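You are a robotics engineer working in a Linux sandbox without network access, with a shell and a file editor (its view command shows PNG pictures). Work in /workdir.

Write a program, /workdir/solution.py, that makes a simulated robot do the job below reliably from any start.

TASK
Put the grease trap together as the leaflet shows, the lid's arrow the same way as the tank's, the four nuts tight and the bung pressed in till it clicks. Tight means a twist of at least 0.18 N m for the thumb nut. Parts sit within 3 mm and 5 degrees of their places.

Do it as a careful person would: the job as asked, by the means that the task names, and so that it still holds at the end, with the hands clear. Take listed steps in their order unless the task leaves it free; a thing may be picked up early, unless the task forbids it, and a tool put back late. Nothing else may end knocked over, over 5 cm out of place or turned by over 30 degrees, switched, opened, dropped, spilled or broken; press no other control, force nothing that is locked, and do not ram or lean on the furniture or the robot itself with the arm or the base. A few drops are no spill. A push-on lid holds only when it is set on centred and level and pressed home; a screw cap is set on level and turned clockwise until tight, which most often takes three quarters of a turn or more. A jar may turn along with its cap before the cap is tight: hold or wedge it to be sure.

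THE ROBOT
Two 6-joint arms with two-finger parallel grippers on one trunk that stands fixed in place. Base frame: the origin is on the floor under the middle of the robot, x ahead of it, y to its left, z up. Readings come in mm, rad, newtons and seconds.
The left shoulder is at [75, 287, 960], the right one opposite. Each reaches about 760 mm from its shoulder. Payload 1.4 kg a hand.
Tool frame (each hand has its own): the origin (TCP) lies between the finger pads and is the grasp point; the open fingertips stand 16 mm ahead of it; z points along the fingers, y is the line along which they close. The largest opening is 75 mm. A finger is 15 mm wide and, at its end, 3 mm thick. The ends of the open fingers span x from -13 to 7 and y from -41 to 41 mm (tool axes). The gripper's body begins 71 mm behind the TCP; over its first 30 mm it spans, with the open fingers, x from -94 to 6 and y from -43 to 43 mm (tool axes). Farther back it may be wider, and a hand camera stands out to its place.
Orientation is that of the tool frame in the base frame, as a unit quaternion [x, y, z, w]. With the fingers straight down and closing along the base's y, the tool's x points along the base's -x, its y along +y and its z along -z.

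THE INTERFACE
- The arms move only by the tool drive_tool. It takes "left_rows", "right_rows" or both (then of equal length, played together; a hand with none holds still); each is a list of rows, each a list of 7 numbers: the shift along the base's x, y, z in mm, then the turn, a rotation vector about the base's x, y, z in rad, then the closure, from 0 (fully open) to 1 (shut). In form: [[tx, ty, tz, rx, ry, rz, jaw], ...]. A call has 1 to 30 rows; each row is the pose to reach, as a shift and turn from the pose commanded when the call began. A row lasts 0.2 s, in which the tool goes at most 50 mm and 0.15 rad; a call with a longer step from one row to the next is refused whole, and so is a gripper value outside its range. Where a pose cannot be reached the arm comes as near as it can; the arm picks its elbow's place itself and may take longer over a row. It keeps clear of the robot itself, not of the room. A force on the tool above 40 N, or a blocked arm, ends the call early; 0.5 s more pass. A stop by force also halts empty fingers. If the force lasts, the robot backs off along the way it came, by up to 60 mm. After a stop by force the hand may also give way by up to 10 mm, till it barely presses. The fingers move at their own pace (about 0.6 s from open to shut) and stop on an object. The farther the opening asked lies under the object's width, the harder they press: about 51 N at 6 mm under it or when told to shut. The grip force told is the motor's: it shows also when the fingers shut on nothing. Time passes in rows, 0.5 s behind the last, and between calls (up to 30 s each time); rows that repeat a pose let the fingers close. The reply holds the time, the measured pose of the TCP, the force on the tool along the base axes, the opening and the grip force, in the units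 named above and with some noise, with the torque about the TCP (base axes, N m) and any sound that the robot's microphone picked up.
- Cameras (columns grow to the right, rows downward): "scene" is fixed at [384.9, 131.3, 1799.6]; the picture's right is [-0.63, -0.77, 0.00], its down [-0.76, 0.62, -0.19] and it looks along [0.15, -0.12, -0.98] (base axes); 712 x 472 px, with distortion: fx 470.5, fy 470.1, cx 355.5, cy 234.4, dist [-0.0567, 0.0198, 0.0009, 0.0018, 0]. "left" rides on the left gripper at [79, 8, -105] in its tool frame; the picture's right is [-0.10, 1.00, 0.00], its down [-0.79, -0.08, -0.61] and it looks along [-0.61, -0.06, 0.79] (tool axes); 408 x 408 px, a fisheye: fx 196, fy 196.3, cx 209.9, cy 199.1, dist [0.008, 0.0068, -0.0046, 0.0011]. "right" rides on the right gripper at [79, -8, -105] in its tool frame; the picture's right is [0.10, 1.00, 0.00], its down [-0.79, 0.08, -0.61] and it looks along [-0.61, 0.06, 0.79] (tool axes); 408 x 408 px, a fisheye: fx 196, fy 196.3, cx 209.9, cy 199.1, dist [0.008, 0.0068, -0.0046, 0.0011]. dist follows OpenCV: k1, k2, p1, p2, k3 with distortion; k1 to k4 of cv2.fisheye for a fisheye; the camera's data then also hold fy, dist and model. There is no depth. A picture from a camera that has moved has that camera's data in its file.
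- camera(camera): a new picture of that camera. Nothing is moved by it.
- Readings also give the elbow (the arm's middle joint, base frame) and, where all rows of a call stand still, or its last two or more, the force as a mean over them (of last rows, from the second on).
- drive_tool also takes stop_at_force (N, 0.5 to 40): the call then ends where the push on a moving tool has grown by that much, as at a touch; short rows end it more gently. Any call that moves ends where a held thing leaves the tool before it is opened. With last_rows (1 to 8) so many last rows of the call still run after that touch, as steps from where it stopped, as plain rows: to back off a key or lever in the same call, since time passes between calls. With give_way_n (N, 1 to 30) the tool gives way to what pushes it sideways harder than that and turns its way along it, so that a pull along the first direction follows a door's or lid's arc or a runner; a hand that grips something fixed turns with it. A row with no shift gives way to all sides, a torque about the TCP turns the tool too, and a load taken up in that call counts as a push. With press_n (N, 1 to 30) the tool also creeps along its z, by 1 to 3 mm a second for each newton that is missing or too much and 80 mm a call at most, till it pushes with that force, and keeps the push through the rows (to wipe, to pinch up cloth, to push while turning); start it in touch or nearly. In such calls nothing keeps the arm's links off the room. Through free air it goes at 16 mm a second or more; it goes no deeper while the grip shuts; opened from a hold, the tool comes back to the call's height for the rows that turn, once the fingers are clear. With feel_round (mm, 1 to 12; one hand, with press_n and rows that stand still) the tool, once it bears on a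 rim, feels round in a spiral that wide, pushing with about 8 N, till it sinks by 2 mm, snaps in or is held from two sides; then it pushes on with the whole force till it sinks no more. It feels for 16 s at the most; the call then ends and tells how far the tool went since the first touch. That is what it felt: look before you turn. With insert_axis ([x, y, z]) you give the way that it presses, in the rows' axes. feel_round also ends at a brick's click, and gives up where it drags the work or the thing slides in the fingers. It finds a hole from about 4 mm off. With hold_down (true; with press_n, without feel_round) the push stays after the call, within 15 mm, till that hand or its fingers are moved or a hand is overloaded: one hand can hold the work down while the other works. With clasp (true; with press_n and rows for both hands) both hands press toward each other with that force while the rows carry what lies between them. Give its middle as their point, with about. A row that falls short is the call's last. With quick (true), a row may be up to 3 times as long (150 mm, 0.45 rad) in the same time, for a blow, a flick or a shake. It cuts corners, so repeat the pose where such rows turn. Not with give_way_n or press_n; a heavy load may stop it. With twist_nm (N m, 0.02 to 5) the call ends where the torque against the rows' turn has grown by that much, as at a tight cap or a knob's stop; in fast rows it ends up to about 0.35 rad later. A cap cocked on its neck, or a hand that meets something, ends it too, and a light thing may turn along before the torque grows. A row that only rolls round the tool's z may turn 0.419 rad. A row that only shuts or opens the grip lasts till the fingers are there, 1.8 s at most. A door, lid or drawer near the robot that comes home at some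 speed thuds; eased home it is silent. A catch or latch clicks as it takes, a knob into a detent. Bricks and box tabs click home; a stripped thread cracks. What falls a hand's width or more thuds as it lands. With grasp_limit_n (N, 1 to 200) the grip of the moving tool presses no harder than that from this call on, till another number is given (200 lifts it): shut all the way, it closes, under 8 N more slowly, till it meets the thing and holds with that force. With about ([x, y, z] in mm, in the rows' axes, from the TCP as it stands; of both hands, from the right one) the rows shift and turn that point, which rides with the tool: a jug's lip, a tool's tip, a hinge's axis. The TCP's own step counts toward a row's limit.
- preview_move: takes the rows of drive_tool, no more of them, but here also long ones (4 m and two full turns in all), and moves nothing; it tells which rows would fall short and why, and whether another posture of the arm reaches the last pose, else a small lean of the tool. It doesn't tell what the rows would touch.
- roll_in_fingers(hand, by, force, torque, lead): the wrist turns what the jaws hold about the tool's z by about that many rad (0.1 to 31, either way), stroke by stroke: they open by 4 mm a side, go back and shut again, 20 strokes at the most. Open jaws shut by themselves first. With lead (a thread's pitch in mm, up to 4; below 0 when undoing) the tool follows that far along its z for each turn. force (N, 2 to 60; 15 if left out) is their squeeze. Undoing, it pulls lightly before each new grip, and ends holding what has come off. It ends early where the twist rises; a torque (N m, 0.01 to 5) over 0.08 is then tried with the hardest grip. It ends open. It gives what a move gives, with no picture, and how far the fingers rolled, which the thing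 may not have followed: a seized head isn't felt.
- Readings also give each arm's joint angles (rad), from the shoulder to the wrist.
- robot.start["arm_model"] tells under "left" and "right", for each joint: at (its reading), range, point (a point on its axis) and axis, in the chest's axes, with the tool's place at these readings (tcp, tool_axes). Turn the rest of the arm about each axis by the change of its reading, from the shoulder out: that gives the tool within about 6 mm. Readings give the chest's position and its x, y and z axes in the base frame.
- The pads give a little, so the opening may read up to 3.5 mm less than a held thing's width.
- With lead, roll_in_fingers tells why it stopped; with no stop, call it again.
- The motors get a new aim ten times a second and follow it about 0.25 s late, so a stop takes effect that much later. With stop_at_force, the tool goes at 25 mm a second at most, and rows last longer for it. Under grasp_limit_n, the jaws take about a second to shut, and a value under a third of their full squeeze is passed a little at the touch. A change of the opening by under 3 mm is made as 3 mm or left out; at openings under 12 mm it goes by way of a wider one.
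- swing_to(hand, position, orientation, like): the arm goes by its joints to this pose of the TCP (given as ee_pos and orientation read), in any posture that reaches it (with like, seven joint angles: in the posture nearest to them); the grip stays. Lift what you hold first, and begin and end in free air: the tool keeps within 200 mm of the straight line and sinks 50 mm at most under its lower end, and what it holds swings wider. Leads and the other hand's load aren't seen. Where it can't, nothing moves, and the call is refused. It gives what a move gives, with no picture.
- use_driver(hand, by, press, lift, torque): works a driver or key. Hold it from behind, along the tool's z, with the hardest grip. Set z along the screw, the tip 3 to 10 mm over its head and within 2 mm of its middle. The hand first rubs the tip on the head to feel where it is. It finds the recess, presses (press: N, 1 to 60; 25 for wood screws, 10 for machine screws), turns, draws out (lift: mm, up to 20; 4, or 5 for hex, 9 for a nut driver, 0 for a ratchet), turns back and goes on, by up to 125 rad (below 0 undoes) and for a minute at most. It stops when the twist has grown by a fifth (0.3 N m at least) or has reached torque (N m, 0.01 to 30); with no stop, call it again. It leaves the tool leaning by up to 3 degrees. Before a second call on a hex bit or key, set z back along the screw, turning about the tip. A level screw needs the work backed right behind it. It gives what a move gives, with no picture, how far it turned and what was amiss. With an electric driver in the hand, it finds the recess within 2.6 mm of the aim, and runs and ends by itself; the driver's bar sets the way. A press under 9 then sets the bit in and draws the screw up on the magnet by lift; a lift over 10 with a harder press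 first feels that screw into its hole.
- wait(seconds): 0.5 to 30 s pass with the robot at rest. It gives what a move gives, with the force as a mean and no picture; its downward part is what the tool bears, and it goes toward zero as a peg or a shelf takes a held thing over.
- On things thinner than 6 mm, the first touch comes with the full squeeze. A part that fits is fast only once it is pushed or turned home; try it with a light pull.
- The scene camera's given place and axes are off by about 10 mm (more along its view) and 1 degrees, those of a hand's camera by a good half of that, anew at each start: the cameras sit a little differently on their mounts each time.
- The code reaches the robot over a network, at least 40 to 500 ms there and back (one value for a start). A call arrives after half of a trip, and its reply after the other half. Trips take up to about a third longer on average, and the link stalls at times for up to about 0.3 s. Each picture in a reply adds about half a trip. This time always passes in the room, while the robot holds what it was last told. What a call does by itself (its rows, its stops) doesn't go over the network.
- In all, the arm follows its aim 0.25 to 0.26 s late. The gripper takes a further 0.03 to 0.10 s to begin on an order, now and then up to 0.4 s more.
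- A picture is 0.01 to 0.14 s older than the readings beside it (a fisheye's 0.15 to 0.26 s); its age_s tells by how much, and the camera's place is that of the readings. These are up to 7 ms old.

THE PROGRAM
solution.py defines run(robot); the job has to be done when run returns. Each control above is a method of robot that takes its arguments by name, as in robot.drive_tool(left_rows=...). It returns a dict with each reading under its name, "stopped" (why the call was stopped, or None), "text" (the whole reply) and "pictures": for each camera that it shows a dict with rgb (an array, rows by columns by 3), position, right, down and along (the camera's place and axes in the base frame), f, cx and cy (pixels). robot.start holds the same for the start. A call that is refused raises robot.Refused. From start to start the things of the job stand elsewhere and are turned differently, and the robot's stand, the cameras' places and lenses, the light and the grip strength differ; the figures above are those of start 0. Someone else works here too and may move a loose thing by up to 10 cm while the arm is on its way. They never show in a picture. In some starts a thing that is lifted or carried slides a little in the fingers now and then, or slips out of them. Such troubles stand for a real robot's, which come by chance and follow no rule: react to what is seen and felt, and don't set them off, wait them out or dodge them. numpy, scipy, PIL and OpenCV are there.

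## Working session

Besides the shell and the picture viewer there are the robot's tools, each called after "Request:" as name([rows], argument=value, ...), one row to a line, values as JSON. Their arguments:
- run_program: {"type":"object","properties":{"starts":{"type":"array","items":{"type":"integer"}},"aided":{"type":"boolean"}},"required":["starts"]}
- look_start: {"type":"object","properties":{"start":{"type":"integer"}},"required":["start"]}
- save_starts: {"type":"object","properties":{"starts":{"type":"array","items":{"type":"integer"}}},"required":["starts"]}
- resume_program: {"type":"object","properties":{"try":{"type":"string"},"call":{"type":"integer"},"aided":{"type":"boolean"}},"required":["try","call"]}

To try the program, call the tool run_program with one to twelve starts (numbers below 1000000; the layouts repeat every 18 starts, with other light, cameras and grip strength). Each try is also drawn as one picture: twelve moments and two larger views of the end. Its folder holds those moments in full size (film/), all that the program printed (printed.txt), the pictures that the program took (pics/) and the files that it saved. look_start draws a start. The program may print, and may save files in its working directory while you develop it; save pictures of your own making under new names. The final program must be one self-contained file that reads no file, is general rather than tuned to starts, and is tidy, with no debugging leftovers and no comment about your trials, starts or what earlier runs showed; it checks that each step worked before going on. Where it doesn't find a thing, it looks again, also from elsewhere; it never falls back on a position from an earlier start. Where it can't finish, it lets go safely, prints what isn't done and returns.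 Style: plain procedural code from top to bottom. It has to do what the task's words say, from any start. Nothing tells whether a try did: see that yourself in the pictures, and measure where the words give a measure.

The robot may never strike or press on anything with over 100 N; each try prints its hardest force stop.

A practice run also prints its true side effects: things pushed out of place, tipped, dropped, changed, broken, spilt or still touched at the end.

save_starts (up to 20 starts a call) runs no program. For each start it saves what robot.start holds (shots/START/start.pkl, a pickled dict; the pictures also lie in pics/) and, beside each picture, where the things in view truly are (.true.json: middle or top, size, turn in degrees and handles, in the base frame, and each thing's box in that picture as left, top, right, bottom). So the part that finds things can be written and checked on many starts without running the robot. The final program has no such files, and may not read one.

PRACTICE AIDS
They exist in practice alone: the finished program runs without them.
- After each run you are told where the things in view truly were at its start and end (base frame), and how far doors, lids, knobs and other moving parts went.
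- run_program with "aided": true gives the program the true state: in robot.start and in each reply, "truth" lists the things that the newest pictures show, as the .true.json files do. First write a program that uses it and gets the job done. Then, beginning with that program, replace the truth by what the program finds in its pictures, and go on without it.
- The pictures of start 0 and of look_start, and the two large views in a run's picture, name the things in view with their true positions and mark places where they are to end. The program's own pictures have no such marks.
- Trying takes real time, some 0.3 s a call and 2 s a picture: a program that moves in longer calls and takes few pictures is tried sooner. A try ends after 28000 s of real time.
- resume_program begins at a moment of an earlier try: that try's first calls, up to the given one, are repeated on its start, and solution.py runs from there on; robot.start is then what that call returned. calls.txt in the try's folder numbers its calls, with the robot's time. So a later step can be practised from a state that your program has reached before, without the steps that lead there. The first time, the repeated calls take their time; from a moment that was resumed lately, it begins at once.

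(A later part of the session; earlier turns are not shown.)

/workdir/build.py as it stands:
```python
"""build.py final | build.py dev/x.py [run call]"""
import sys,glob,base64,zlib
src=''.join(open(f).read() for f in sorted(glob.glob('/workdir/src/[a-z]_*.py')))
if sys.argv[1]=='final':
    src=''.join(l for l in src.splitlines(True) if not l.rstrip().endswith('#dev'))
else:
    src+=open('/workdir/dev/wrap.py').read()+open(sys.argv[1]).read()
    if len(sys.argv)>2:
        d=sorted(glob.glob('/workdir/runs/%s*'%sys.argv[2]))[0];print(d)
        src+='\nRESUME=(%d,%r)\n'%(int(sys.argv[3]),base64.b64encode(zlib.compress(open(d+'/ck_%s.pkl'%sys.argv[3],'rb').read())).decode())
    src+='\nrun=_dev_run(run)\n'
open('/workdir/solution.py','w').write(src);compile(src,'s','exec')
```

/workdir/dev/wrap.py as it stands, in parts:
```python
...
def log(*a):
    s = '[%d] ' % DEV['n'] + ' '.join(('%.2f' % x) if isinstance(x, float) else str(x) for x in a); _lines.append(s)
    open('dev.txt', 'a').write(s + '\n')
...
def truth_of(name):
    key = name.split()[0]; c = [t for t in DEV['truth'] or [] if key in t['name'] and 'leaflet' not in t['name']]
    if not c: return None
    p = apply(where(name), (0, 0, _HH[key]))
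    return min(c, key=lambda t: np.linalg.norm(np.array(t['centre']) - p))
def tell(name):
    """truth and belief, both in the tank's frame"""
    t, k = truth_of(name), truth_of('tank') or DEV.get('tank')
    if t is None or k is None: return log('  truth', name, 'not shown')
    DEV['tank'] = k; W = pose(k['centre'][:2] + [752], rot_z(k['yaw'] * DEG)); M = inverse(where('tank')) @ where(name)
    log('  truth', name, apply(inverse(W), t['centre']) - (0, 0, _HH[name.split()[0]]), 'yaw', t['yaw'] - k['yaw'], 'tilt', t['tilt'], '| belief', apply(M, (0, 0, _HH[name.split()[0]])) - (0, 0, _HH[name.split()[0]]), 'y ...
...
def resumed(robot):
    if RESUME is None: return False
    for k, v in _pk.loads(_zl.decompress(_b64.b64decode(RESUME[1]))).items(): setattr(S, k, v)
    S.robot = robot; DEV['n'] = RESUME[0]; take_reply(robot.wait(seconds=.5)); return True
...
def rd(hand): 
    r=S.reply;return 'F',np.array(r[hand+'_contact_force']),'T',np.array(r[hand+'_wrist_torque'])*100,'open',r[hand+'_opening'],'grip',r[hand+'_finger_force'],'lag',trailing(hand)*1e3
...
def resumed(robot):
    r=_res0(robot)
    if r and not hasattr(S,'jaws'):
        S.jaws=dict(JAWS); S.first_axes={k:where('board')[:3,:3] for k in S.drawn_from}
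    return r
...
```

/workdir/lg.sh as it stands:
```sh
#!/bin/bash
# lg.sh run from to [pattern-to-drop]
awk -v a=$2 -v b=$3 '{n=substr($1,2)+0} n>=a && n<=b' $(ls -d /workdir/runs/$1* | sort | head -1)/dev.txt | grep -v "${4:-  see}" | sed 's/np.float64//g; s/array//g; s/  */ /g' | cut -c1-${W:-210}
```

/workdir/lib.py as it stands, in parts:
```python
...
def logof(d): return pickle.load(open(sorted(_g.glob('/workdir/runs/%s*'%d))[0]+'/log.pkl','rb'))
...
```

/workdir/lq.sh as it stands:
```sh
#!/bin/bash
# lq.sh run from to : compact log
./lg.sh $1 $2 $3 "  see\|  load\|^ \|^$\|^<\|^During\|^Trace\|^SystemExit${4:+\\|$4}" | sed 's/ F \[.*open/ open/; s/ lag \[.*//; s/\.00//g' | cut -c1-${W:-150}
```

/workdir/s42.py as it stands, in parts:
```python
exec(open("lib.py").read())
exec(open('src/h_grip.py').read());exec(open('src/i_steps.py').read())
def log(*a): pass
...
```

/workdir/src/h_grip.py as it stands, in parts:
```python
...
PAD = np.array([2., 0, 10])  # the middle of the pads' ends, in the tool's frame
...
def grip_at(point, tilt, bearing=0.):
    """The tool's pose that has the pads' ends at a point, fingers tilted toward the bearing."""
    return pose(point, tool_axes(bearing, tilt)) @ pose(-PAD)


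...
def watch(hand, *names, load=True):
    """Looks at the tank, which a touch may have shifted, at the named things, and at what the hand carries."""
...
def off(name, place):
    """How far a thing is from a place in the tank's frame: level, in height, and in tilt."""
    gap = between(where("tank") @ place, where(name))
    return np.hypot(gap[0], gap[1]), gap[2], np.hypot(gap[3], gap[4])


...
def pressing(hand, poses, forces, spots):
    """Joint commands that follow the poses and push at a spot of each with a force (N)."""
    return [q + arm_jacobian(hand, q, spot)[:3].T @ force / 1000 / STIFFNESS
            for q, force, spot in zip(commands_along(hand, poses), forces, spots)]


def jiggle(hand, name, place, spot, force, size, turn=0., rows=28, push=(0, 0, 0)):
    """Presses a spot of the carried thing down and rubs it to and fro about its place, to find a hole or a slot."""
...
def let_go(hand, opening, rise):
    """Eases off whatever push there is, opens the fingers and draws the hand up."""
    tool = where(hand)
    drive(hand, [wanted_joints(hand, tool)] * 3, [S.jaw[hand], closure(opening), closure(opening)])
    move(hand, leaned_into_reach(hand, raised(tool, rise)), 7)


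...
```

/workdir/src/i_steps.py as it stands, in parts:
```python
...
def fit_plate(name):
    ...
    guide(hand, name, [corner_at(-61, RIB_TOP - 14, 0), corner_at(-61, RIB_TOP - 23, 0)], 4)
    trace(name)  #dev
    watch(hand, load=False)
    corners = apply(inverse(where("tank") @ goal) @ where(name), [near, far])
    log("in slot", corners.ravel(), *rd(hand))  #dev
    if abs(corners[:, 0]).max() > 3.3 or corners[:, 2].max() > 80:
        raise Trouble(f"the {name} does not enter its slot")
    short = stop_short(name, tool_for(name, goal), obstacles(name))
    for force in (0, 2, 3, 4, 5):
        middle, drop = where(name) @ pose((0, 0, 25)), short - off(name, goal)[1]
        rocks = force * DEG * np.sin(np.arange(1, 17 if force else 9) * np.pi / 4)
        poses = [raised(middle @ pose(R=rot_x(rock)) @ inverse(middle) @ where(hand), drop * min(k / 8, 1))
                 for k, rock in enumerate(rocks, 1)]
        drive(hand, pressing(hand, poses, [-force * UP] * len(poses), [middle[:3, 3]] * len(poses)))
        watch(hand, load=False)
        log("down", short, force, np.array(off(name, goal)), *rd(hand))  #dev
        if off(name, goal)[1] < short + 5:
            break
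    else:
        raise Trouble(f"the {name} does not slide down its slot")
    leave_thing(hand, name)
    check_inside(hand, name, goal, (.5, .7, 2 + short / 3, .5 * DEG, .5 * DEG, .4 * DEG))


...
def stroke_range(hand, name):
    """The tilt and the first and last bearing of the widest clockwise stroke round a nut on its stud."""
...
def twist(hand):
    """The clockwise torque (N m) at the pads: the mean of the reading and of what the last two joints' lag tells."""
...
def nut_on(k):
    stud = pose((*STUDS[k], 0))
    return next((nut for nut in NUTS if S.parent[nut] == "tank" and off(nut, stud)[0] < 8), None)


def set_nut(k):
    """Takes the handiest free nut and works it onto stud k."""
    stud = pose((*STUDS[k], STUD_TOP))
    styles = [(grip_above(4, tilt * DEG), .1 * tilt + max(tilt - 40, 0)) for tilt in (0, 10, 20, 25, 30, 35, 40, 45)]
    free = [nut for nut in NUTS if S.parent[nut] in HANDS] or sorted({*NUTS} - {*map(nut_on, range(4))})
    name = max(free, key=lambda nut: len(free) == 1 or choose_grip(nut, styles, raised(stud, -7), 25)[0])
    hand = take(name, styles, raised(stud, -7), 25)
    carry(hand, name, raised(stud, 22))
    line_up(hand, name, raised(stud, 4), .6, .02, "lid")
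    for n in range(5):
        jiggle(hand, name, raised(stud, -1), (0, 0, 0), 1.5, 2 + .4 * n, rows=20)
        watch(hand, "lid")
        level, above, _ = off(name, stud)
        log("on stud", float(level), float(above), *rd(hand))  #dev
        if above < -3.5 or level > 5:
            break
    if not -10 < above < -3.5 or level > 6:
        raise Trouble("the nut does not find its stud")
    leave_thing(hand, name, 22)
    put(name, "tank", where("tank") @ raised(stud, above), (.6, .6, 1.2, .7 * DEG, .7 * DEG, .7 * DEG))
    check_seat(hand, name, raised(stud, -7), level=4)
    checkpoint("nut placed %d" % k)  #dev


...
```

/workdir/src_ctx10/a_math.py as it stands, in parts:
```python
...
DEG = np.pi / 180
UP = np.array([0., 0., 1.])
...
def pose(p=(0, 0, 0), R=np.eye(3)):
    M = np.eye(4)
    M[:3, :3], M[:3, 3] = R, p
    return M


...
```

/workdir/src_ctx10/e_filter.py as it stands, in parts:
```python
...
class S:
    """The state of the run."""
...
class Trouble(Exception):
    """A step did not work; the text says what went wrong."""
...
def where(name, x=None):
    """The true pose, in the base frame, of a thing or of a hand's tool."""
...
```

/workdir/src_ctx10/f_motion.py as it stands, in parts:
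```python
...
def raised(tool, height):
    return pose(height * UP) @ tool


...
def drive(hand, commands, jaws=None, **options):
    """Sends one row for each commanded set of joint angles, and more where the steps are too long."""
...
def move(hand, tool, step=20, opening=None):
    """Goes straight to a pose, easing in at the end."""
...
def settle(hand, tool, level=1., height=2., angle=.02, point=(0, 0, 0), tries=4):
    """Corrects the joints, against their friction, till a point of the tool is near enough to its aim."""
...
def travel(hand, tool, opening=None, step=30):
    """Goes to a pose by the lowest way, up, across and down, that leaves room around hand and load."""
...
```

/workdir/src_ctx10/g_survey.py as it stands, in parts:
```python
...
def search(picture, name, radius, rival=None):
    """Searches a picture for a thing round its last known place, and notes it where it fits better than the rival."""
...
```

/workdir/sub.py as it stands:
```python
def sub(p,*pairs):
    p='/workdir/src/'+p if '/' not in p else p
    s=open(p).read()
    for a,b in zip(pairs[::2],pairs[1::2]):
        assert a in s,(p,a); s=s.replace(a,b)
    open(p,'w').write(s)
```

```bash
cd /workdir && python3 - <<'E'
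from sub import sub
sub('i_steps.py','''    for force in (0, 2, 3, 4, 5):
        middle, drop''','''    for force in (0, 2, 3, 4):
        middle, drop''','''        if off(name, goal)[1] < short + 5:
            break
    else:
        raise Trouble(f"the {name} does not slide down its slot")
''','''        if off(name, goal)[1] < short + 5:
            break
    if off(name, goal)[1] > short + 22:
        raise Trouble(f"the {name} does not slide down its slot")
''','''    for n in range(5):
        jiggle(hand, name, raised(stud, -1), (0, 0, 0), 1.5, 2 + .4 * n, rows=20)
        watch(hand, "lid")
        level, above, _ = off(name, stud)
        log("on stud", float(level), float(above), *rd(hand))  #dev
        if above < -3.5 or level > 5:
            break
    if not -10 < above < -3.5 or level > 6:
''','''    for n in range(5):
        depth = min(off(name, stud)[1], 0) - 1.5
        jiggle(hand, name, raised(stud, depth), (0, 0, 0), 1.5, 2 + .4 * n, rows=20)
        watch(hand, "lid")
        level, above, _ = off(name, stud)
        log("on stud", float(level), float(above), *rd(hand))  #dev
        if above < -4 or level > 5:
            break
    if not -11 < above < -4 or level > 5:
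''')
E
grep -h "] press\|heard\|!!" runs/042_start1{08,09,10,11,14,17}/dev.txt | sed 's/ T \[.*//; s/  */ /g' | cut -c1-110 | grep -v "joints allow" | head -70
```

```text
[1037] press 1 [1.4 4.7 0. ] F [2.2 1. 6.7]
[1039] press 5 [0.8 4.6 0. ] F [-0.5 -0.5 6.1]
[1041] press 9 [1.3 3.6 0. ] F [-0.1 1.3 8.2]
[1043] press 12 [1.2 1.9 0. ] F [ 0.1 0.6 13.5]
[1045] press 14 [1.3 1.8 0. ] F [-1.8 -0.3 12.6]
[1047] press 16 [1.3 1.5 0. ] F [ 1.9 0.4 15.1]
[1048] !! heard: snap
[812] press 1 [0.2 5.4 0. ] F [-1.7 -0.5 4.1]
[814] press 5 [0.4 4.9 0. ] F [-0.9 0.4 7. ]
[816] press 9 [0.3 2.8 0. ] F [ 1.8 -0.7 13.2]
[818] press 12 [0.4 2.8 0. ] F [-4.2 0.4 10.3]
[820] press 14 [0.4 2.6 0. ] F [-2.3 0.1 13.8]
[822] press 16 [0.4 2.2 0. ] F [-2.6 0.3 15.1]
[823] !! heard: snap
[693] press 1 [0.3 4.6 0. ] F [3.4 0.5 6.3]
[695] press 5 [0.1 4.4 0. ] F [1.2 0.1 7.5]
[697] press 9 [0.2 3.7 0. ] F [ 2.6 -0.2 11.5]
[699] press 12 [0.1 2.6 0. ] F [ 0.4 -0.4 12.9]
[701] press 14 [0.4 1.8 0. ] F [-2.3 -0.1 13.9]
[702] !! heard: snap
[774] press 1 [0.1 4.6 0. ] F [6.2 1.5 5.5]
[776] press 5 [0.5 3.9 0. ] F [-2.5 -0.9 5.7]
[778] press 9 [0. 2.4 0. ] F [ 1.6 0. 13. ]
[780] press 12 [0.3 2.3 0. ] F [-1.1 0.7 11.6]
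[782] press 14 [0.2 1.8 0. ] F [-0.3 0.8 14.9]
[783] !! heard: snap
[930] press 1 [1.9 4. 0. ] F [6.8 3. 4.4]
[932] press 5 [2. 3.6 0. ] F [-4.4 -1.9 4.4]
[934] press 9 [2.1 1.8 0. ] F [ 3. 1.3 11.9]
[936] press 12 [1.8 1.7 0. ] F [-2. -0.2 9.2]
[938] press 14 [2. 1.8 0. ] F [-2.7 -1.3 11.1]
[940] press 16 [1.8 1.6 0. ] F [ 0.6 -0.7 13.8]
[942] press 18 [2. 1.1 0. ] F [ 2.9 0.9 15.2]
[943] !! heard: snap
[1024] press 1 [2.6 4.1 0. ] F [-4.8 -1.4 0.1]
[1026] press 5 [2.3 3.9 0. ] F [-0.9 1.1 5.5]
[1028] press 9 [2.1 3.3 0. ] F [ 1. 1.6 12.7]
[1030] press 12 [1.8 3.4 0. ] F [ 0.9 0.7 14.5]
[1032] press 14 [1.5 3.5 0. ] F [-3.5 -0.3 13.4]
[1045] press 1 [0.8 3.6 0. ] F [3.9 0.1 7.2]
[1047] press 5 [0.8 3.3 0. ] F [-0.8 0.4 4.8]
[1049] press 9 [0.6 2.9 0. ] F [-3.7 -0.7 7.9]
[1051] press 12 [0.3 1.5 0. ] F [ 0. -0.3 11.7]
[1053] press 14 [0.4 0.6 0. ] F [ 1.7 1. 14.6]
[1055] press 16 [0.8 0.5 0. ] F [-1.7 -0.4 14.4]
[1056] !! heard: snap
```

```bash
cd /workdir && ls runs/042_start110 | grep ck_ | sort -t_ -k2 -n | tail -3; cat > dev/retight.py <<'E'
def run(robot):
    resumed(robot); S.setbacks=0
    for k in range(4):
        name=nut_on(k); hand=S.working; log('== retight',k,name)
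        tilt, first, last = stroke_range(hand, name)
        tool_at=lambda b: pose(where(name)[:3, 3]) @ grip_at((0, 0, 11.5), tilt, b)
        travel(hand, raised(tool_at(first), 22), 40); watch(hand, "lid", name); move(hand, tool_at(first), 8)
        watch(hand, "lid", name); settle(hand, tool_at(first), 2, 2, .04, PAD, 2); watch(hand,'lid',name); tell(name)
        for a in (0,3,6,9,12,16,20):
            drive(hand, pressing(hand,[tool_at(first-a*DEG)]*2,[-2*UP]*2,[where(name)[:3,3]]*2),[1,1],grasp_limit_n=40)
            t=twist(hand); S.robot.camera(camera=hand); log(a,float(t),S.reply[hand+'_wrist_torque'][2],truth_of(name)['yaw'])
        let_go(hand,40,30)
E
python3 build.py dev/retight.py 042_start110 706
```

```text
ck_682.pkl
ck_705.pkl
ck_706.pkl
/workdir/runs/042_start110
```

Request:
resume_program(try="042_start110", call=706, aided=true)

```text
start 110: the program ran to its end; ended at 1364 s after 85 calls; force stops 0; side effects: none; picture: runs/043_start110/film.png
truly, at the start (base frame, mm): grease trap tank middle [470.0, 382.0, 818.0], turned -41.0 degrees; perforated screen middle [703.0, 208.0, 797.0], turned -41.0 degrees; arched baffle middle [628.0, 275.0, 798.0], turned -41.0 degrees; low weir middle [666.0, 241.0, 788.0], turned -41.0 degrees; crumb strainer middle [554.0, 152.0, 798.0], turned 49.0 degrees; outlet pipe middle [637.0, 79.0, 792.0], turned -41.0 degrees; trap lid middle [246.0, 524.0, 768.0], turned 49.0 degrees; thumb nut middle [279.0, 354.0, 761.0], turned -41.0 degrees; thumb nut middle [324.0, 315.0, 761.0], turned -41.0 degrees; thumb nut middle [369.0, 275.0, 761.0], turned -41.0 degrees; thumb nut middle [414.0, 235.0, 761.0], turned -41.0 degrees; inspection bung middle [459.0, 196.0,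 765.0], turned -41.0 degrees; white parts board middle [442.0, 351.0, 754.0], turned -41.0 degrees; grease trap leaflet middle [545.0, 650.0, 873.0], turned -48.0 degrees
truly, at the end (base frame, mm): grease trap tank middle [470.0, 382.0, 818.0], turned -42.0 degrees; trap lid middle [469.0, 383.0, 881.0], turned -41.0 degrees; thumb nut middle [340.0, 398.0, 880.0], turned -37.0 degrees; thumb nut middle [501.0, 255.0, 880.0], turned -63.0 degrees; thumb nut middle [599.0, 366.0, 880.0], turned -83.0 degrees; thumb nut middle [438.0, 509.0, 880.0], turned -16.0 degrees; inspection bung middle [529.0, 330.0, 877.0], turned -12.0 degrees; white parts board middle [442.0, 351.0, 754.0], turned -41.0 degrees; grease trap leaflet middle [545.0, 650.0, 873.0], turned -48.0 degrees; tart middle [200.0, 741.0, 754.0], turned -168.0 degrees; tart middle [260.0, 801.0, 754.0], turned -54.0 degrees
```

```bash
cd /workdir && W=130 ./lq.sh 043_start110 700 900 "stroke" | head -50; grep -h "turned .* True" runs/042_start110/dev.txt | cut -c1-60 | tail -32
```

```text
[707] == retight 0 nut 4
[712] truth nut 4 [-108.8 73. 119. ] yaw 28 tilt 0 | belief [-108.6 74.2 119.4] yaw 0.0 tilt 0.8
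[714] 0 -0.04 0.01 -14
[716] 3 0.14 0.16 -14
[718] 6 0.22 0.24 -14
[720] 9 0.36 0.39 -14
[722] 12 0.46 0.47 -14
[724] 16 0.54 0.55 -15
[726] 20 0.51 0.54 -15
[728] == retight 1 nut 3
[733] truth nut 3 [106.6 74.4 119. ] yaw -23 tilt 0 | belief [107.8 74.3 120.2] yaw 0.2 tilt 0.2
[735] 0 -0.07 -0.04 -65
[737] 3 0.24 0.28 -67
[739] 6 0.28 0.29 -69
[741] 9 0.22 0.24 -73
[743] 12 0.22 0.26 -76
[745] 16 0.20 0.23 -80
[747] 20 0.26 0.25 -83
[749] == retight 2 nut 2
[754] truth nut 2 [108. -73.6 119. ] yaw -20 tilt 0 | belief [107.8 -75.2 120.2] yaw 0.5 tilt 1.0
[756] 0 -0.06 0.01 -62
[758] 3 0.32 0.34 -62
[760] 6 0.38 0.42 -62
[762] 9 0.38 0.40 -63
[764] 12 0.29 0.37 -63
[766] 16 0.26 0.31 -63
[768] 20 0.22 0.27 -63
[770] == retight 3 nut 1
[775] truth nut 1 [-107.3 -75.1 119. ] yaw 6 tilt 0 | belief [-108.8 -73.6 119. ] yaw -0.2 tilt 0.8
[777] 0 -0.10 0.04 -36
[779] 3 0.35 0.38 -36
[781] 6 0.40 0.42 -37
[783] 9 0.35 0.40 -37
[785] 12 0.32 0.33 -37
[787] 16 0.21 0.23 -37
[789] 20 0.28 0.33 -37
[791] end real=724
[311] turned 4.88 True 0.03 0.06 0.29 [1.9 2.  0. ] open 26.
[315] turned 5.08 True 0.01 0.05 0.10 [1.  1.1 0. ] open 26.
[319] turned 5.29 True 0.03 0.09 -0.01 [0.6 0.2 0. ] open 26
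[324] turned 5.50 True 0.04 0.09 -0.18 [1.2 0.8 0. ] open 26
[329] turned 5.71 True -0.00 0.05 -0.33 [1.  1.1 0. ] open 2
[333] turned 5.92 True 0.02 0.04 -0.65 [1.1 0.  0. ] open 26
[337] turned 6.13 True 0.40 0.38 -0.93 [0.9 1.2 0.1] open 27
[341] turned 6.21 True 0.30 0.34 -1.01 [0.5 1.7 0. ] open 26
[346] turned 6.29 True 0.33 0.35 -1.24 [2.9 0.6 0. ] open 26
[440] turned 6.60 True 0.18 0.24 0.38 [2.6 0.1 0. ] open 26.
[443] turned 6.68 True 0.46 0.47 0.47 [1.6 0.6 0. ] open 26.
[446] turned 6.76 True 0.52 0.56 0.40 [1.5 0.6 0. ] open 26.
[552] turned 6.04 True 0.11 0.16 0.38 [0.8 0.7 0. ] open 26.
[556] turned 6.25 True 0.24 0.30 0.25 [1.3 0.4 0. ] open 26.
[560] turned 6.33 True 0.56 0.59 0.21 [2.9 1.3 0.1] open 26.
[565] turned 6.42 True 0.51 0.57 0.11 [2.6 0.2 0.1] open 26.
[639] turned 4.88 True -0.02 0.05 0.39 [0.3 1.6 0. ] open 26
[642] turned 5.08 True 0.01 0.06 0.28 [0.5 0.9 0. ] open 26.
[646] turned 5.29 True 0.01 0.08 0.09 [0.4 0.8 0. ] open 26.
[649] turned 5.50 True 0.02 0.07 -0.14 [0.2 0.6 0. ] open 26
[652] turned 5.71 True 0.02 0.10 -0.29 [0.3 1.  0. ] open 26
[655] turned 5.92 True -0.00 0.07 -0.48 [1.1 0.8 0. ] open 2
[658] turned 6.13 True 0.40 0.44 -0.72 [0.2 1.1 0.1] open 27
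[661] turned 6.21 True 0.58 0.64 -0.80 [0.6 1.3 0.1] open 26
[665] turned 6.29 True 0.52 0.57 -0.95 [2.5 0.5 0.1] open 26
```

```bash
cd /workdir && cat > s57.py <<'E'
import sys,glob,re
for d in sorted(sum((glob.glob('/workdir/runs/%s*'%a) for a in sys.argv[1:]),[])):
    L=[re.sub(' +',' ',l) for l in open(d+'/dev.txt')];cur=None;out=[]
    for l in L:
        m=re.search(r'truth (nut \d) \[(.*?)\] yaw (\S+)',l)
        if m: nm,z,yaw=m.group(1),float(m.group(2).split()[2]),float(m.group(3))
        if '] stroke' in l: cur=dict(rows=[],y=None,tot=0,cmd=0,pend=None,tilt=l.split()[2]);out.append(cur)
        t=re.search(r'turned (\S+) (\w+) (\S+) (\S+) (\S+)',l)
        if t and cur is not None: cur['new']=(float(t.group(1)),t.group(2),float(t.group(3)),float(t.group(4)))
        if m and cur is not None and cur.get('new'):
            # truth here is from the picture before this stroke
            if cur['y'] is not None:
                want=(cur['pend'][0]-cur['cmd'])*360;dy=(cur['y']-yaw-want+180+40)%360-180-40+want
                cur['tot']+=dy;cur['cmd']=cur['pend'][0];cur['rows'].append((cur['tot'],dy,want,*cur['pend'][1:]))
            cur['y']=yaw;cur['pend']=cur.pop('new');cur['nm']=nm
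    for c in out:
        if c['rows']: print(d[14:],c['nm'],'tilt',c['tilt'][:2],*['%d(%d/%d):%.2f'%(r[0],r[1],r[2],r[4]) for r in c['rows'][-5:]],'last %.2f'%c['pend'][2])
E
python3 s57.py 039 042
```

```text
039_start112 nut 4 tilt 10 1977(74/75):0.01 2052(74/75):0.01 2127(75/75):0.02 2193(66/75):0.40 2211(18/28):0.42 last 0.39
039_start112 nut 1 tilt 30 1957(140/136):0.01 2096(139/140):0.01 2171(75/75):0.12 2207(35/75):0.32 2207(0/28):0.40 last 0.31
039_start112 nut 2 tilt 10 1968(74/75):0.02 2042(74/75):0.04 2117(75/75):0.01 2188(71/75):0.33 2198(10/28):0.47 last 0.46
039_start113 nut 1 tilt 40 1972(74/75):-0.03 2047(75/75):0.04 2121(74/75):0.01 2195(74/75):0.16 2219(24/28):0.55 last 0.46
039_start113 nut 2 tilt 40 1983(79/82):-0.00 2062(79/79):0.01 2136(74/75):-0.00 2201(65/72):0.18 2228(27/32):0.27 last 0.50
039_start113 nut 4 tilt 10 1981(74/75):0.01 2056(75/75):-0.02 2131(75/72):0.00 2199(67/75):0.53 2200(1/32):0.24 last 0.42
039_start119 nut 4 tilt 20 1990(75/75):0.01 2064(74/75):-0.00 2140(76/72):-0.02 2202(62/75):0.53 2206(4/32):0.34 last 0.39
039_start119 nut 1 tilt 20 1950(139/136):-0.01 2089(139/140):-0.03 2164(75/75):0.05 2211(46/75):0.22 2211(0/28):0.42 last 0.38
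039_start119 nut 3 tilt 10 1959(140/136):-0.03 2034(75/75):-0.01 2109(75/75):0.01 2182(73/75):0.24 2194(12/28):0.42 last 0.33
039_start119 nut 2 tilt 10 1976(74/75):-0.00 2051(75/75):0.02 2126(75/75):0.01 2197(71/75):0.45 2206(9/28):0.45 last 0.44
039_start122 nut 4 tilt 10 1956(140/136):0.01 2031(74/75):0.03 2105(74/75):0.03 2178(73/75):0.20 2198(20/28):0.35 last 0.52
039_start122 nut 3 tilt 40 2031(75/75):0.00 2105(74/75):0.05 2179(74/72):0.14 2207(28/75):0.57 2207(0/32):0.30 last 0.29
039_start122 nut 2 tilt 10 1956(140/136):0.01 2030(73/75):0.02 2105(75/75):0.02 2177(72/75):0.24 2194(17/28):0.23 last 0.50
039_start122 nut 1 tilt 10 1955(139/136):-0.00 2032(76/75):-0.01 2107(75/75):0.00 2180(73/75):0.29 2194(14/28):0.38 last 0.34
039_start125 nut 3 tilt 10 2009(74/72):0.00 2085(76/75):-0.00 2159(74/75):0.06 2198(39/75):0.22 2198(0/28):0.31 last 0.30
042_start108 nut 4 tilt 45 2033(54/54):0.14 2087(53/57):0.08 2142(55/54):-0.04 2195(53/54):0.27 2203(8/28):0.48 last 0.43
042_start108 nut 3 tilt 40 1984(75/75):0.06 2059(75/75):0.04 2134(75/75):0.06 2196(62/75):0.35 2205(9/28):0.51 last 0.48
042_start108 nut 2 tilt 10 1966(75/75):0.01 2040(74/75):-0.02 2113(73/75):0.02 2184(70/75):0.29 2199(15/28):0.36 last 0.55
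042_start108 nut 1 tilt 15 1989(75/75):0.03 2064(75/75):0.04 2139(75/72):-0.01 2199(60/75):0.35 2202(3/32):0.57 last 0.53
042_start109 nut 4 tilt 10 1953(138/136):0.02 2094(141/140):-0.03 2168(74/75):0.08 2208(40/75):0.39 2209(1/28):0.36 last 0.33
042_start109 nut 3 tilt 40 2222(45/75):0.27 2222(0/28):0.13 2223(1/28):0.16 2223(0/32):0.13 2223(0/28):0.12 last 0.15
042_start109 nut 2 tilt 10 1972(75/75):0.02 2046(74/75):0.03 2122(76/75):-0.01 2185(63/75):0.27 2197(12/28):0.46 last 0.45
042_start109 nut 1 tilt 10 1970(76/75):0.01 2044(74/75):-0.01 2119(75/75):0.04 2188(69/75):0.34 2198(10/28):0.50 last 0.44
042_start110 nut 4 tilt 10 1981(74/75):0.04 2057(75/75):-0.00 2131(74/75):0.02 2197(66/75):0.40 2207(10/28):0.30 last 0.33
042_start110 nut 3 tilt 40 2075(116/115):-0.07 2179(104/115):0.08 2185(6/115):0.08 2212(27/75):0.18 2213(1/28):0.46 last 0.52
042_start110 nut 2 tilt 10 1957(139/136):0.01 2097(140/140):0.01 2171(74/75):0.11 2210(39/75):0.24 2210(0/28):0.56 last 0.51
042_start110 nut 1 tilt 10 1973(74/75):0.02 2048(74/75):0.02 2122(74/75):-0.00 2193(71/75):0.40 2213(20/28):0.58 last 0.52
042_start111 nut 4 tilt 10 1964(141/136):-0.02 2039(74/75):0.01 2115(76/75):0.01 2186(71/75):0.30 2199(13/28):0.22 last 0.68
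042_start111 nut 3 tilt 40 1952(114/115):0.02 2066(114/115):0.02 2178(112/115):0.13 2205(27/75):0.37 2206(1/28):0.20 last 0.27
042_start111 nut 2 tilt 10 1968(76/75):0.02 2043(74/75):0.01 2118(75/75):0.04 2187(69/75):0.27 2197(10/28):0.19 last 0.35
042_start111 nut 1 tilt 10 1977(75/75):0.02 2052(74/75):0.04 2125(73/75):0.02 2192(67/75):0.32 2200(8/28):0.24 last 0.41
042_start114 nut 4 tilt 40 2023(68/71):0.06 2093(70/68):0.07 2163(70/72):0.06 2217(54/68):0.56 2218(1/32):0.53 last 0.36
042_start114 nut 3 tilt 40 2029(70/71):0.03 2100(71/68):0.04 2169(69/72):0.12 2212(43/68):0.58 2213(1/32):0.36 last 0.29
042_start114 nut 2 tilt 10 1980(74/75):0.01 2055(75/75):-0.01 2130(75/75):-0.03 2201(70/75):0.54 2213(12/28):0.55 last 0.56
042_start114 nut 1 tilt 25 1986(74/75):0.02 2061(75/75):0.04 2136(75/72):0.02 2208(72/75):0.38 2228(20/32):0.66 last 0.45
042_start117 nut 4 tilt 40 1971(91/90):-0.04 2045(74/75):0.11 2119(74/75):0.07 2193(74/75):0.25 2204(11/28):0.48 last 0.49
042_start117 nut 3 tilt 40 2022(59/61):0.03 2082(60/57):0.01 2142(59/61):0.07 2198(55/61):0.48 2201(3/28):0.49 last 0.23
042_start117 nut 1 tilt 10 1975(74/75):0.02 2050(75/75):0.00 2126(76/75):-0.01 2185(59/75):0.31 2197(12/28):0.47 last 0.31
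042_start117 nut 2 tilt 15 1972(73/75):-0.01 2047(75/75):0.03 2121(74/75):0.02 2195(74/75):0.38 2211(16/28):0.61 last 0.55
```

```bash
cd /workdir && W=190 ./lg.sh 042_start110 425 450 "  see\|  load\|^ \|^$" | sed 's/| belief.*//' | head -30;  W=190 ./lg.sh 043_start110 728 748 "  see\|  load\|^ \|^$" | head -4; python3 - <<'E'
from lib import *
L=logof('043_start110')
for c in L['calls']:
    if 733<c['n']<748 or 712<c['n']<727: o=c['out'];print(c['n'],o['left_contact_force'],o['left_wrist_torque'],o['left_opening'],o['left_finger_force'])
E
```

```text
[425] turned 5.11 False -0.05 0.02 1.58 [2.9 0.5 0. ] open 27.40 grip 12.30 lag [-8.9 16.9 12.5 8. 8.2 -5.3]
[425] truth nut 3 [108.6 73.2 120. ] yaw 100.00 tilt 0 
[428] turned 5.43 False -0.03 0.02 1.28 [3.1 0.9 0. ] open 27.40 grip 10.70 lag [-9.3 13. 17.6 6.4 7.6 -9.1]
[428] truth nut 3 [108.6 73.2 120. ] yaw -16.00 tilt 0 
[431] turned 5.75 False -0.07 0.07 0.97 [3.4 2.3 0. ] open 27.40 grip 9.10 lag [-10.4 10.8 17.4 5.2 7.7 1.8]
[431] truth nut 3 [108.6 73.2 120. ] yaw -130.00 tilt 0 
[434] turned 6.07 False 0.08 0.11 0.67 [4.4 0.6 0. ] open 27.00 grip 9.40 lag [-11.9 15.7 17.6 10.2 4.9 -22.5]
[434] truth nut 3 [108.6 73.2 119. ] yaw 114.00 tilt 0 
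[437] turned 6.39 False 0.08 0.19 0.41 [3.4 1.2 0. ] open 27.00 grip 9.10 lag [ -9.9 28.8 -15. 31.7 7.4 -14.7]
[437] truth nut 3 [108.6 73.2 119. ] yaw 10.00 tilt 0 
[440] turned 6.60 True 0.18 0.24 0.38 [2.6 0.1 0. ] open 26.60 grip 38.20 lag [ -8.3 24.2 -0.9 38.5 -7.2 -28.1]
[440] truth nut 3 [108.6 73.2 119. ] yaw 4.00 tilt 0 
[443] turned 6.68 True 0.46 0.47 0.47 [1.6 0.6 0. ] open 26.60 grip 37.70 lag [ -6. -6.5 29.7 12.2 -27.7 -52.8]
[443] truth nut 3 [108.6 73.2 119. ] yaw -23.00 tilt 0 
[446] turned 6.76 True 0.52 0.56 0.40 [1.5 0.6 0. ] open 26.60 grip 36.80 lag [ -8.1 -3.2 27.1 13.8 -33. -54. ]
[446] truth nut 3 [108.6 73.2 119. ] yaw -24.00 tilt 0 
[448] == done far right nut t=804 real=511
[448] == done sliding the tank's right end back t=804 real=511
[448] plan nut 1 9.70 left lean 0.0 [0. 0. 8.8] 0.00 take reach/room 117 2.80 short 0 leave reach/room [38, 19] 7.20
[448] plan nut 2 10.10 left lean 0.0 [0. 0. 9.7] 10.00 take reach/room 130 2.80 short 0 leave reach/room [32, 22] 7.30
[448] plan nut 2 10.10 left lean 0.0 [0. 0. 9.7] 10.00 take reach/room 130 2.80 short 0 leave reach/room [32, 22] 7.30
[450] crept 1.86
[728] == retight 1 nut 3
[728] stroke 40.00 55.00 -60.00
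[733] truth nut 3 [106.6 74.4 119. ] yaw -23.00 tilt 0 | belief [107.8 74.3 120.2] yaw 0.2 tilt 0.2
[735] 0 -0.07 -0.04 -65.00
713 [-2.0, -2.2, 1.0] [0.03, -0.2, 0.01] 26.6 37.2
715 [-2.4, -3.4, -2.0] [0.11, 0.13, 0.16] 26.6 36.3
717 [-4.4, -2.4, -2.1] [-0.03, 0.01, 0.24] 26.6 35.9
719 [-0.8, -2.7, -2.8] [-0.09, 0.24, 0.39] 26.3 35.2
721 [-0.3, -1.7, -2.5] [0.13, 0.03, 0.47] 26.3 35.5
723 [-3.3, -2.5, -3.1] [0.1, 0.17, 0.55] 26.6 35.7
725 [-6.6, -4.3, -3.2] [0.13, 0.05, 0.54] 26.6 37.1
734 [-4.8, 0.9, 1.3] [-0.2, -0.35, -0.04] 26.6 38.2
736 [5.0, -1.3, 4.0] [0.02, -0.08, 0.28] 26.6 37.6
738 [5.9, -2.2, 4.2] [-0.01, -0.25, 0.29] 26.6 37.8
740 [3.9, -1.6, 3.0] [-0.08, -0.11, 0.24] 26.6 38.0
742 [5.4, -1.8, 2.4] [-0.01, -0.08, 0.26] 26.6 37.9
744 [3.8, -1.3, 2.5] [-0.02, -0.11, 0.23] 26.6 38.3
746 [4.6, -1.0, 3.8] [-0.04, -0.06, 0.25] 26.6 38.1
```

```bash
cd /workdir && cat > dev/retight.py <<'E'
def retest(ks,angles,reps=1):
    for k in ks:
        name=nut_on(k); hand=S.working; log('== retight',k,name)
        tilt, first, last = stroke_range(hand, name)
        tool_at=lambda b: pose(where(name)[:3, 3]) @ grip_at((0, 0, 11.5), tilt, b)
        for r in range(reps):
            travel(hand, raised(tool_at(first), 22), 40); watch(hand, "lid", name); move(hand, tool_at(first), 8)
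            watch(hand, "lid", name); settle(hand, tool_at(first), 2, 2, .04, PAD, 2); watch(hand,'lid',name); tell(name); out=[]
            for a in angles:
                drive(hand, pressing(hand,[tool_at(first-a*DEG)]*2,[-2*UP]*2,[where(name)[:3,3]]*2),[1,1],grasp_limit_n=40)
                t=twist(hand); S.robot.camera(camera=hand); out.append('%d:%.2f/%d'%(a,t,truth_of(name)['yaw']))
            log('RETEST',name,*out)
            let_go(hand,40,30)
def run(robot):
    resumed(robot); S.setbacks=0
    retest([1],range(0,61,4),2); retest([2],range(0,61,4),1)
E
python3 build.py dev/retight.py 042_start110 706
```

```text
/workdir/runs/042_start110
```

Request:
resume_program(try="042_start110", call=706, aided=true)

```text
start 110: the program ran to its end; ended at 1387 s after 119 calls; force stops 0; side effects: none; picture: runs/044_start110/film.png
truly, at the start (base frame, mm): grease trap tank middle [470.0, 382.0, 818.0], turned -41.0 degrees; perforated screen middle [703.0, 208.0, 797.0], turned -41.0 degrees; arched baffle middle [628.0, 275.0, 798.0], turned -41.0 degrees; low weir middle [666.0, 241.0, 788.0], turned -41.0 degrees; crumb strainer middle [554.0, 152.0, 798.0], turned 49.0 degrees; outlet pipe middle [637.0, 79.0, 792.0], turned -41.0 degrees; trap lid middle [246.0, 524.0, 768.0], turned 49.0 degrees; thumb nut middle [279.0, 354.0, 761.0], turned -41.0 degrees; thumb nut middle [324.0, 315.0, 761.0], turned -41.0 degrees; thumb nut middle [369.0, 275.0, 761.0], turned -41.0 degrees; thumb nut middle [414.0, 235.0, 761.0], turned -41.0 degrees; inspection bung middle [459.0, 196.0, 765.0], turned -41.0 degrees; white parts board middle [442.0, 351.0, 754.0], turned -41.0 degrees; grease trap leaflet middle [545.0,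 650.0, 873.0], turned -48.0 degrees
truly, at the end (base frame, mm): grease trap tank middle [469.0, 382.0, 818.0], turned -42.0 degrees; trap lid middle [469.0, 383.0, 881.0], turned -42.0 degrees; thumb nut middle [340.0, 399.0, 880.0], turned -36.0 degrees; thumb nut middle [501.0, 255.0, 880.0], turned -66.0 degrees; thumb nut middle [599.0, 366.0, 880.0], turned -72.0 degrees; thumb nut middle [438.0, 509.0, 880.0], turned -14.0 degrees; inspection bung middle [529.0, 330.0, 877.0], turned -12.0 degrees; white parts board middle [442.0, 351.0, 754.0], turned -41.0 degrees; grease trap leaflet middle [545.0, 650.0, 873.0], turned -48.0 degrees
```

```bash
cd /workdir && grep -h "RETEST\|!!" runs/044*/dev.txt | cut -c1-260
```

```text
[745] RETEST nut 3 0:-0.01/-65 4:0.32/-65 8:0.34/-66 12:0.32/-66 16:0.17/-66 20:0.27/-66 24:0.41/-66 28:0.49/-66 32:0.45/-67 36:0.41/-67 40:0.34/-67 44:0.27/-68 48:0.24/-68 52:0.20/-68 56:0.22/-69 60:0.51/-69
[784] RETEST nut 3 0:-0.11/-69 4:0.31/-69 8:0.34/-69 12:0.37/-70 16:0.30/-70 20:0.28/-70 24:0.31/-70 28:0.46/-70 32:0.55/-70 36:0.51/-71 40:0.47/-71 44:0.43/-71 48:0.26/-72 52:0.27/-72 56:0.28/-72 60:0.42/-72
[823] RETEST nut 2 0:-0.09/-62 4:0.40/-62 8:0.36/-62 12:0.28/-63 16:0.22/-63 20:0.16/-63 24:0.36/-63 28:0.50/-63 32:0.55/-64 36:0.47/-64 40:0.43/-65 44:0.36/-65 48:0.22/-65 52:0.23/-65 56:0.34/-65 60:0.46/-66
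```

```bash
cd /workdir && python3 - <<'E'
s=open('dev/retight.py').read()
s=s.replace("retest([1],range(0,61,4),2); retest([2],range(0,61,4),1)","retest([0],(0,3,6,9,12,16,20)); retest([1],(0,3,6,9,12,16,20,24,28,32,36,40,45,50,55,60),2); retest([0],range(0,41,4),1)")
s=s.replace("out.append(","log(a,truth_of(name)['yaw'],truth_of('lid')['yaw'],truth_of('tank')['yaw'],*rd(hand)); out.append(")
open('dev/retight.py','w').write(s)
E
python3 build.py dev/retight.py 042_start110 706
```

```text
/workdir/runs/042_start110
```

Request:
resume_program(try="042_start110", call=706, aided=true)

```text
start 110: the program ran to its end; ended at 1403 s after 131 calls; force stops 0; side effects: none; picture: runs/045_start110/film.png
truly, at the start (base frame, mm): grease trap tank middle [470.0, 382.0, 818.0], turned -41.0 degrees; perforated screen middle [703.0, 208.0, 797.0], turned -41.0 degrees; arched baffle middle [628.0, 275.0, 798.0], turned -41.0 degrees; low weir middle [666.0, 241.0, 788.0], turned -41.0 degrees; crumb strainer middle [554.0, 152.0, 798.0], turned 49.0 degrees; outlet pipe middle [637.0, 79.0, 792.0], turned -41.0 degrees; trap lid middle [246.0, 524.0, 768.0], turned 49.0 degrees; thumb nut middle [279.0, 354.0, 761.0], turned -41.0 degrees; thumb nut middle [324.0, 315.0, 761.0], turned -41.0 degrees; thumb nut middle [369.0, 275.0, 761.0], turned -41.0 degrees; thumb nut middle [414.0, 235.0, 761.0], turned -41.0 degrees; inspection bung middle [459.0, 196.0, 765.0], turned -41.0 degrees; white parts board middle [442.0, 351.0, 754.0], turned -41.0 degrees; grease trap leaflet middle [545.0, 650.0, 873.0], turned -48.0 degrees
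truly, at the end (base frame, mm): grease trap tank middle [470.0, 382.0, 818.0], turned -42.0 degrees; trap lid middle [469.0, 383.0, 881.0], turned -41.0 degrees; thumb nut middle [340.0, 398.0, 880.0], turned -36.0 degrees; thumb nut middle [501.0, 255.0, 880.0], turned -62.0 degrees; thumb nut middle [599.0, 366.0, 880.0], turned -128.0 degrees; thumb nut middle [438.0, 509.0, 880.0], turned -28.0 degrees; inspection bung middle [529.0, 330.0, 877.0], turned -12.0 degrees; grease trap leaflet middle [545.0, 650.0, 873.0], turned -48.0 degrees; white parts board middle [442.0, 351.0, 754.0], turned -41.0 degrees; tart middle [200.0, 741.0, 754.0], turned -168.0 degrees; tart middle [260.0, 801.0, 754.0], turned -54.0 degrees; tart middle [319.0, 860.0, 754.0], turned 60.0 degrees; baking tray middle [231.0, 830.0, 744.0], turned 135.0 degrees; tart middle [142.0, 800.0, 754.0], turned 135.0 degrees
```

```bash
cd /workdir && grep -h "RETEST\|!!" runs/045*/dev.txt | cut -c1-260; W=150 ./lg.sh 045 733 766 | head -20
```

```text
[726] RETEST nut 4 0:-0.10/-14 3:0.13/-14 6:0.18/-14 9:0.35/-14 12:0.46/-14 16:0.51/-15 20:0.46/-15
[767] RETEST nut 3 0:-0.12/-65 3:0.12/-67 6:0.18/-70 9:0.18/-72 12:0.16/-75 16:0.31/-77 20:0.25/-80 24:0.26/-82 28:0.27/-82 32:0.23/-82 36:0.25/-83 40:0.20/-84 45:0.37/-88 50:0.49/-88 55:0.37/-93 60:0.42/-97
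[806] RETEST nut 3 0:-0.06/-97 3:0.23/-98 6:0.27/-100 9:0.29/-103 12:0.30/-105 16:0.30/-107 20:0.29/-110 24:0.29/-112 28:0.31/-116 32:0.27/-116 36:0.24/-116 40:0.24/-116 45:0.41/-116 50:0.40/-119 55:0.45/-124 60:0.46/-128
[835] RETEST nut 4 0:-0.10/-15 4:0.16/-17 8:0.12/-17 12:0.21/-19 16:0.20/-23 20:0.22/-26 24:0.38/-27 28:0.56/-27 32:0.54/-28 36:0.47/-28 40:0.41/-28
[735] truth nut 3 [106.6 74.4 119. ] yaw -23.00 tilt 0 | belief [107.8 74.3 120.2] yaw 0.2 tilt 0.2
[737] 0 -65.00 -41.00 -42.00 F [-8. 1.8 -0.1] T [ 0. -27. -6.] open 26.60 grip 37.90 lag [-0.6 -3.9 -3.8 20.9 -9.5 1.2]
[739] 3 -67.00 -41.00 -42.00 F [ 5.8 -1.4 3.9] T [ 1. 2. 16.] open 26.60 grip 37.20 lag [ -7.1 -1. 14.3 10.8 -23.3 -20.9]
[741] 6 -70.00 -41.00 -42.00 F [ 2.1 -1.1 2.2] T [ 5. -25. 17.] open 26.60 grip 37.70 lag [ -8.6 -2.3 14.1 11.2 -30. -29.4]
[743] 9 -72.00 -41.00 -42.00 F [ 6. -1.3 2.1] T [ -1. -20. 14.] open 26.60 grip 37.40 lag [ -8.7 0.4 9.4 17.5 -30.4 -32.7]
[745] 12 -75.00 -41.00 -42.00 F [-1.4 -0.4 1.6] T [-5. 2. 15.] open 26.60 grip 36.90 lag [ -8.5 2.3 5.1 23.8 -26.8 -27.2]
[747] 16 -77.00 -41.00 -42.00 F [ 3.1 -1.3 2.9] T [-11. -21. 27.] open 26.60 grip 38.20 lag [ -9.9 -8.3 27.9 1.5 -32.2 -43.1]
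[749] 20 -80.00 -41.00 -42.00 F [ 4.8 -1.6 2.8] T [-12. -17. 23.] open 26.60 grip 38.10 lag [ -9.2 -2.9 17.7 14. -27.4 -36.4]
[751] 24 -82.00 -41.00 -42.00 F [-1.1 -0.5 1.6] T [-16. -10. 25.] open 27.00 grip 38.50 lag [ -9.1 -2.2 15.1 16.5 -25. -36.7]
[753] 28 -82.00 -41.00 -42.00 F [ 5.4 -1.4 2.9] T [ 3. 5. 29.] open 26.60 grip 38.20 lag [ -7.5 -6. 24.6 11.2 -22.4 -35.6]
[755] 32 -82.00 -41.00 -42.00 F [ 4.8 -0.5 2.3] T [-4. 1. 27.] open 26.60 grip 37.30 lag [ -8.8 -3.7 17.5 22.5 -24.9 -30.1]
[757] 36 -83.00 -41.00 -42.00 F [2.1 0.1 1.7] T [-2. -5. 26.] open 26.60 grip 36.60 lag [ -9.6 -4.3 18.1 21.8 -26.3 -33.8]
[759] 40 -84.00 -41.00 -42.00 F [ 4.7 -1.2 3.3] T [ -5. -17. 22.] open 26.60 grip 36.30 lag [ -8.9 -3.3 18.4 19.5 -20. -29.9]
[761] 45 -88.00 -41.00 -42.00 F [ 3.6 -1.2 3.4] T [-3. 3. 40.] open 26.60 grip 36.50 lag [-11. -4.5 21.6 15.8 -28.4 -42.2]
[763] 50 -88.00 -41.00 -42.00 F [-3.7 -1.7 2.3] T [ -6. -30. 50.] open 26.30 grip 36.20 lag [-12. -1.1 14.1 21.7 -33. -55.5]
[765] 55 -93.00 -41.00 -42.00 F [-2.4 -1.4 0.2] T [-8. -9. 37.] open 26.30 grip 35.40 lag [-10.9 -0.9 2.6 30.3 -26.6 -46. ]
```

```bash
cd /workdir && wc -l dev/n*.py; cat dev/n5.py dev/n6.py | cut -c1-220; grep -l "turned\|twist" runs/0[12]*/dev.txt | tr '\n' ' '
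```

```text
  33 dev/n1.py
  15 dev/n2.py
  17 dev/n3.py
  15 dev/n4.py
  30 dev/n5.py
  18 dev/n6.py
 128 total
def send(hand, steps, **options):
    start, rows = S.aim[hand], []
    for q, jaw in steps:
        S.aim[hand], S.jaw[hand] = arm_chain(hand, q)[0], jaw
        rows.append([float(v) for v in (*(S.aim[hand][:3, 3] - start[:3, 3]), *turn_vector(S.aim[hand][:3, :3] @ start[:3, :3].T), jaw)])
    take_reply(S.robot.drive_tool(**{hand + "_rows": rows}, **options))
def twist(hand,name):
    J=arm_jacobian(hand,S.q[hand],where(name)[:3,3]+12*UP)
    w=np.linalg.solve(J.T,trailing(hand)*STIFFNESS);return w[:3]*1000,w[3:]*100
def run(robot):
    resumed(robot); hand='left'; name='nut 1'
    use(hand)
    b0=heading(where(name)[:3,3]-shoulder(hand))
    G=lambda b,t=25: pose(where(name)[:3,3])@grip_at((0,0,11.5),t*DEG,b0+b)
    log([round(reach_margin(hand,G(b*DEG))) for b in range(-80,81,20)])
    lim=65*DEG
    travel(hand,raised(G(lim),25),40);look(hand,'tank','lid',name);move(hand,G(lim),8);look(hand,'tank','lid',name);settle(hand,G(lim),1.5,2,.03)
    for i in range(17):
        t0=S.reply['time_s']
        B=np.linspace(lim,-lim,9)[1:]
        fw=pressing(hand,[G(b) for b in B],[-2*UP]*8,[where(name)[:3,3]]*8)
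        q0=arm_joints(hand,S.aim[hand])[0]
        send(hand,[(q0,1)]+[(q,1) for q in fw],quick=True,grasp_limit_n=9)
        log('turned',np.array(miss(hand,G(-lim))),*rd(hand)[4:],*twist(hand,name))
        q0=wanted_joints(hand,G(-lim))
        bw=commands_along(hand,[G(b) for b in np.linspace(-lim,lim,8)[1:]])
        send(hand,[(q0,closure(40))]+[(q,closure(40)) for q in bw],quick=True)
        loosen(name,(0,0,.5,0,0,0))
        look(hand,'tank','lid',name);log('back',np.array(miss(hand,G(lim))),'t',S.reply['time_s']-t0);tell(name)
    checkpoint('spun')
exec_=0
def twist(hand,name):
    J=arm_jacobian(hand,S.q[hand],where(name)[:3,3]+12*UP)
    dq=np.linalg.solve(J,(0,0,0,0,0,-1))
    return float(dq@(trailing(hand)*STIFFNESS)), float(abs(dq)@(FRICTION*STIFFNESS)),dq*100
def run(robot):
    resumed(robot); hand='left'; name='nut 1'
    b0=heading(where(name)[:3,3]-shoulder(hand))
    G=lambda b,t=25: pose(where(name)[:3,3])@grip_at((0,0,11.5),t*DEG,b0+b)
    move(hand,G(.5),15);look(hand,'tank','lid',name);settle(hand,G(.5),1,2,.03)
    b=.5
    for force,n in ((200,20),):
        set_jaws(hand,0,force)
        for i in range(n):
            b-=.07
            drive(hand,commands_along(hand,[G(b)]));snapshot(hand)
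            actual=heading(-where(hand)[:3,0])-b0
            log(force,'cmd',b/DEG,'is',actual/DEG,'nut',truth_of(name)['yaw'],truth_of('tank')['yaw'],*twist(hand,name),*rd(hand))
runs/015_start1/dev.txt runs/023_start11/dev.txt 
```

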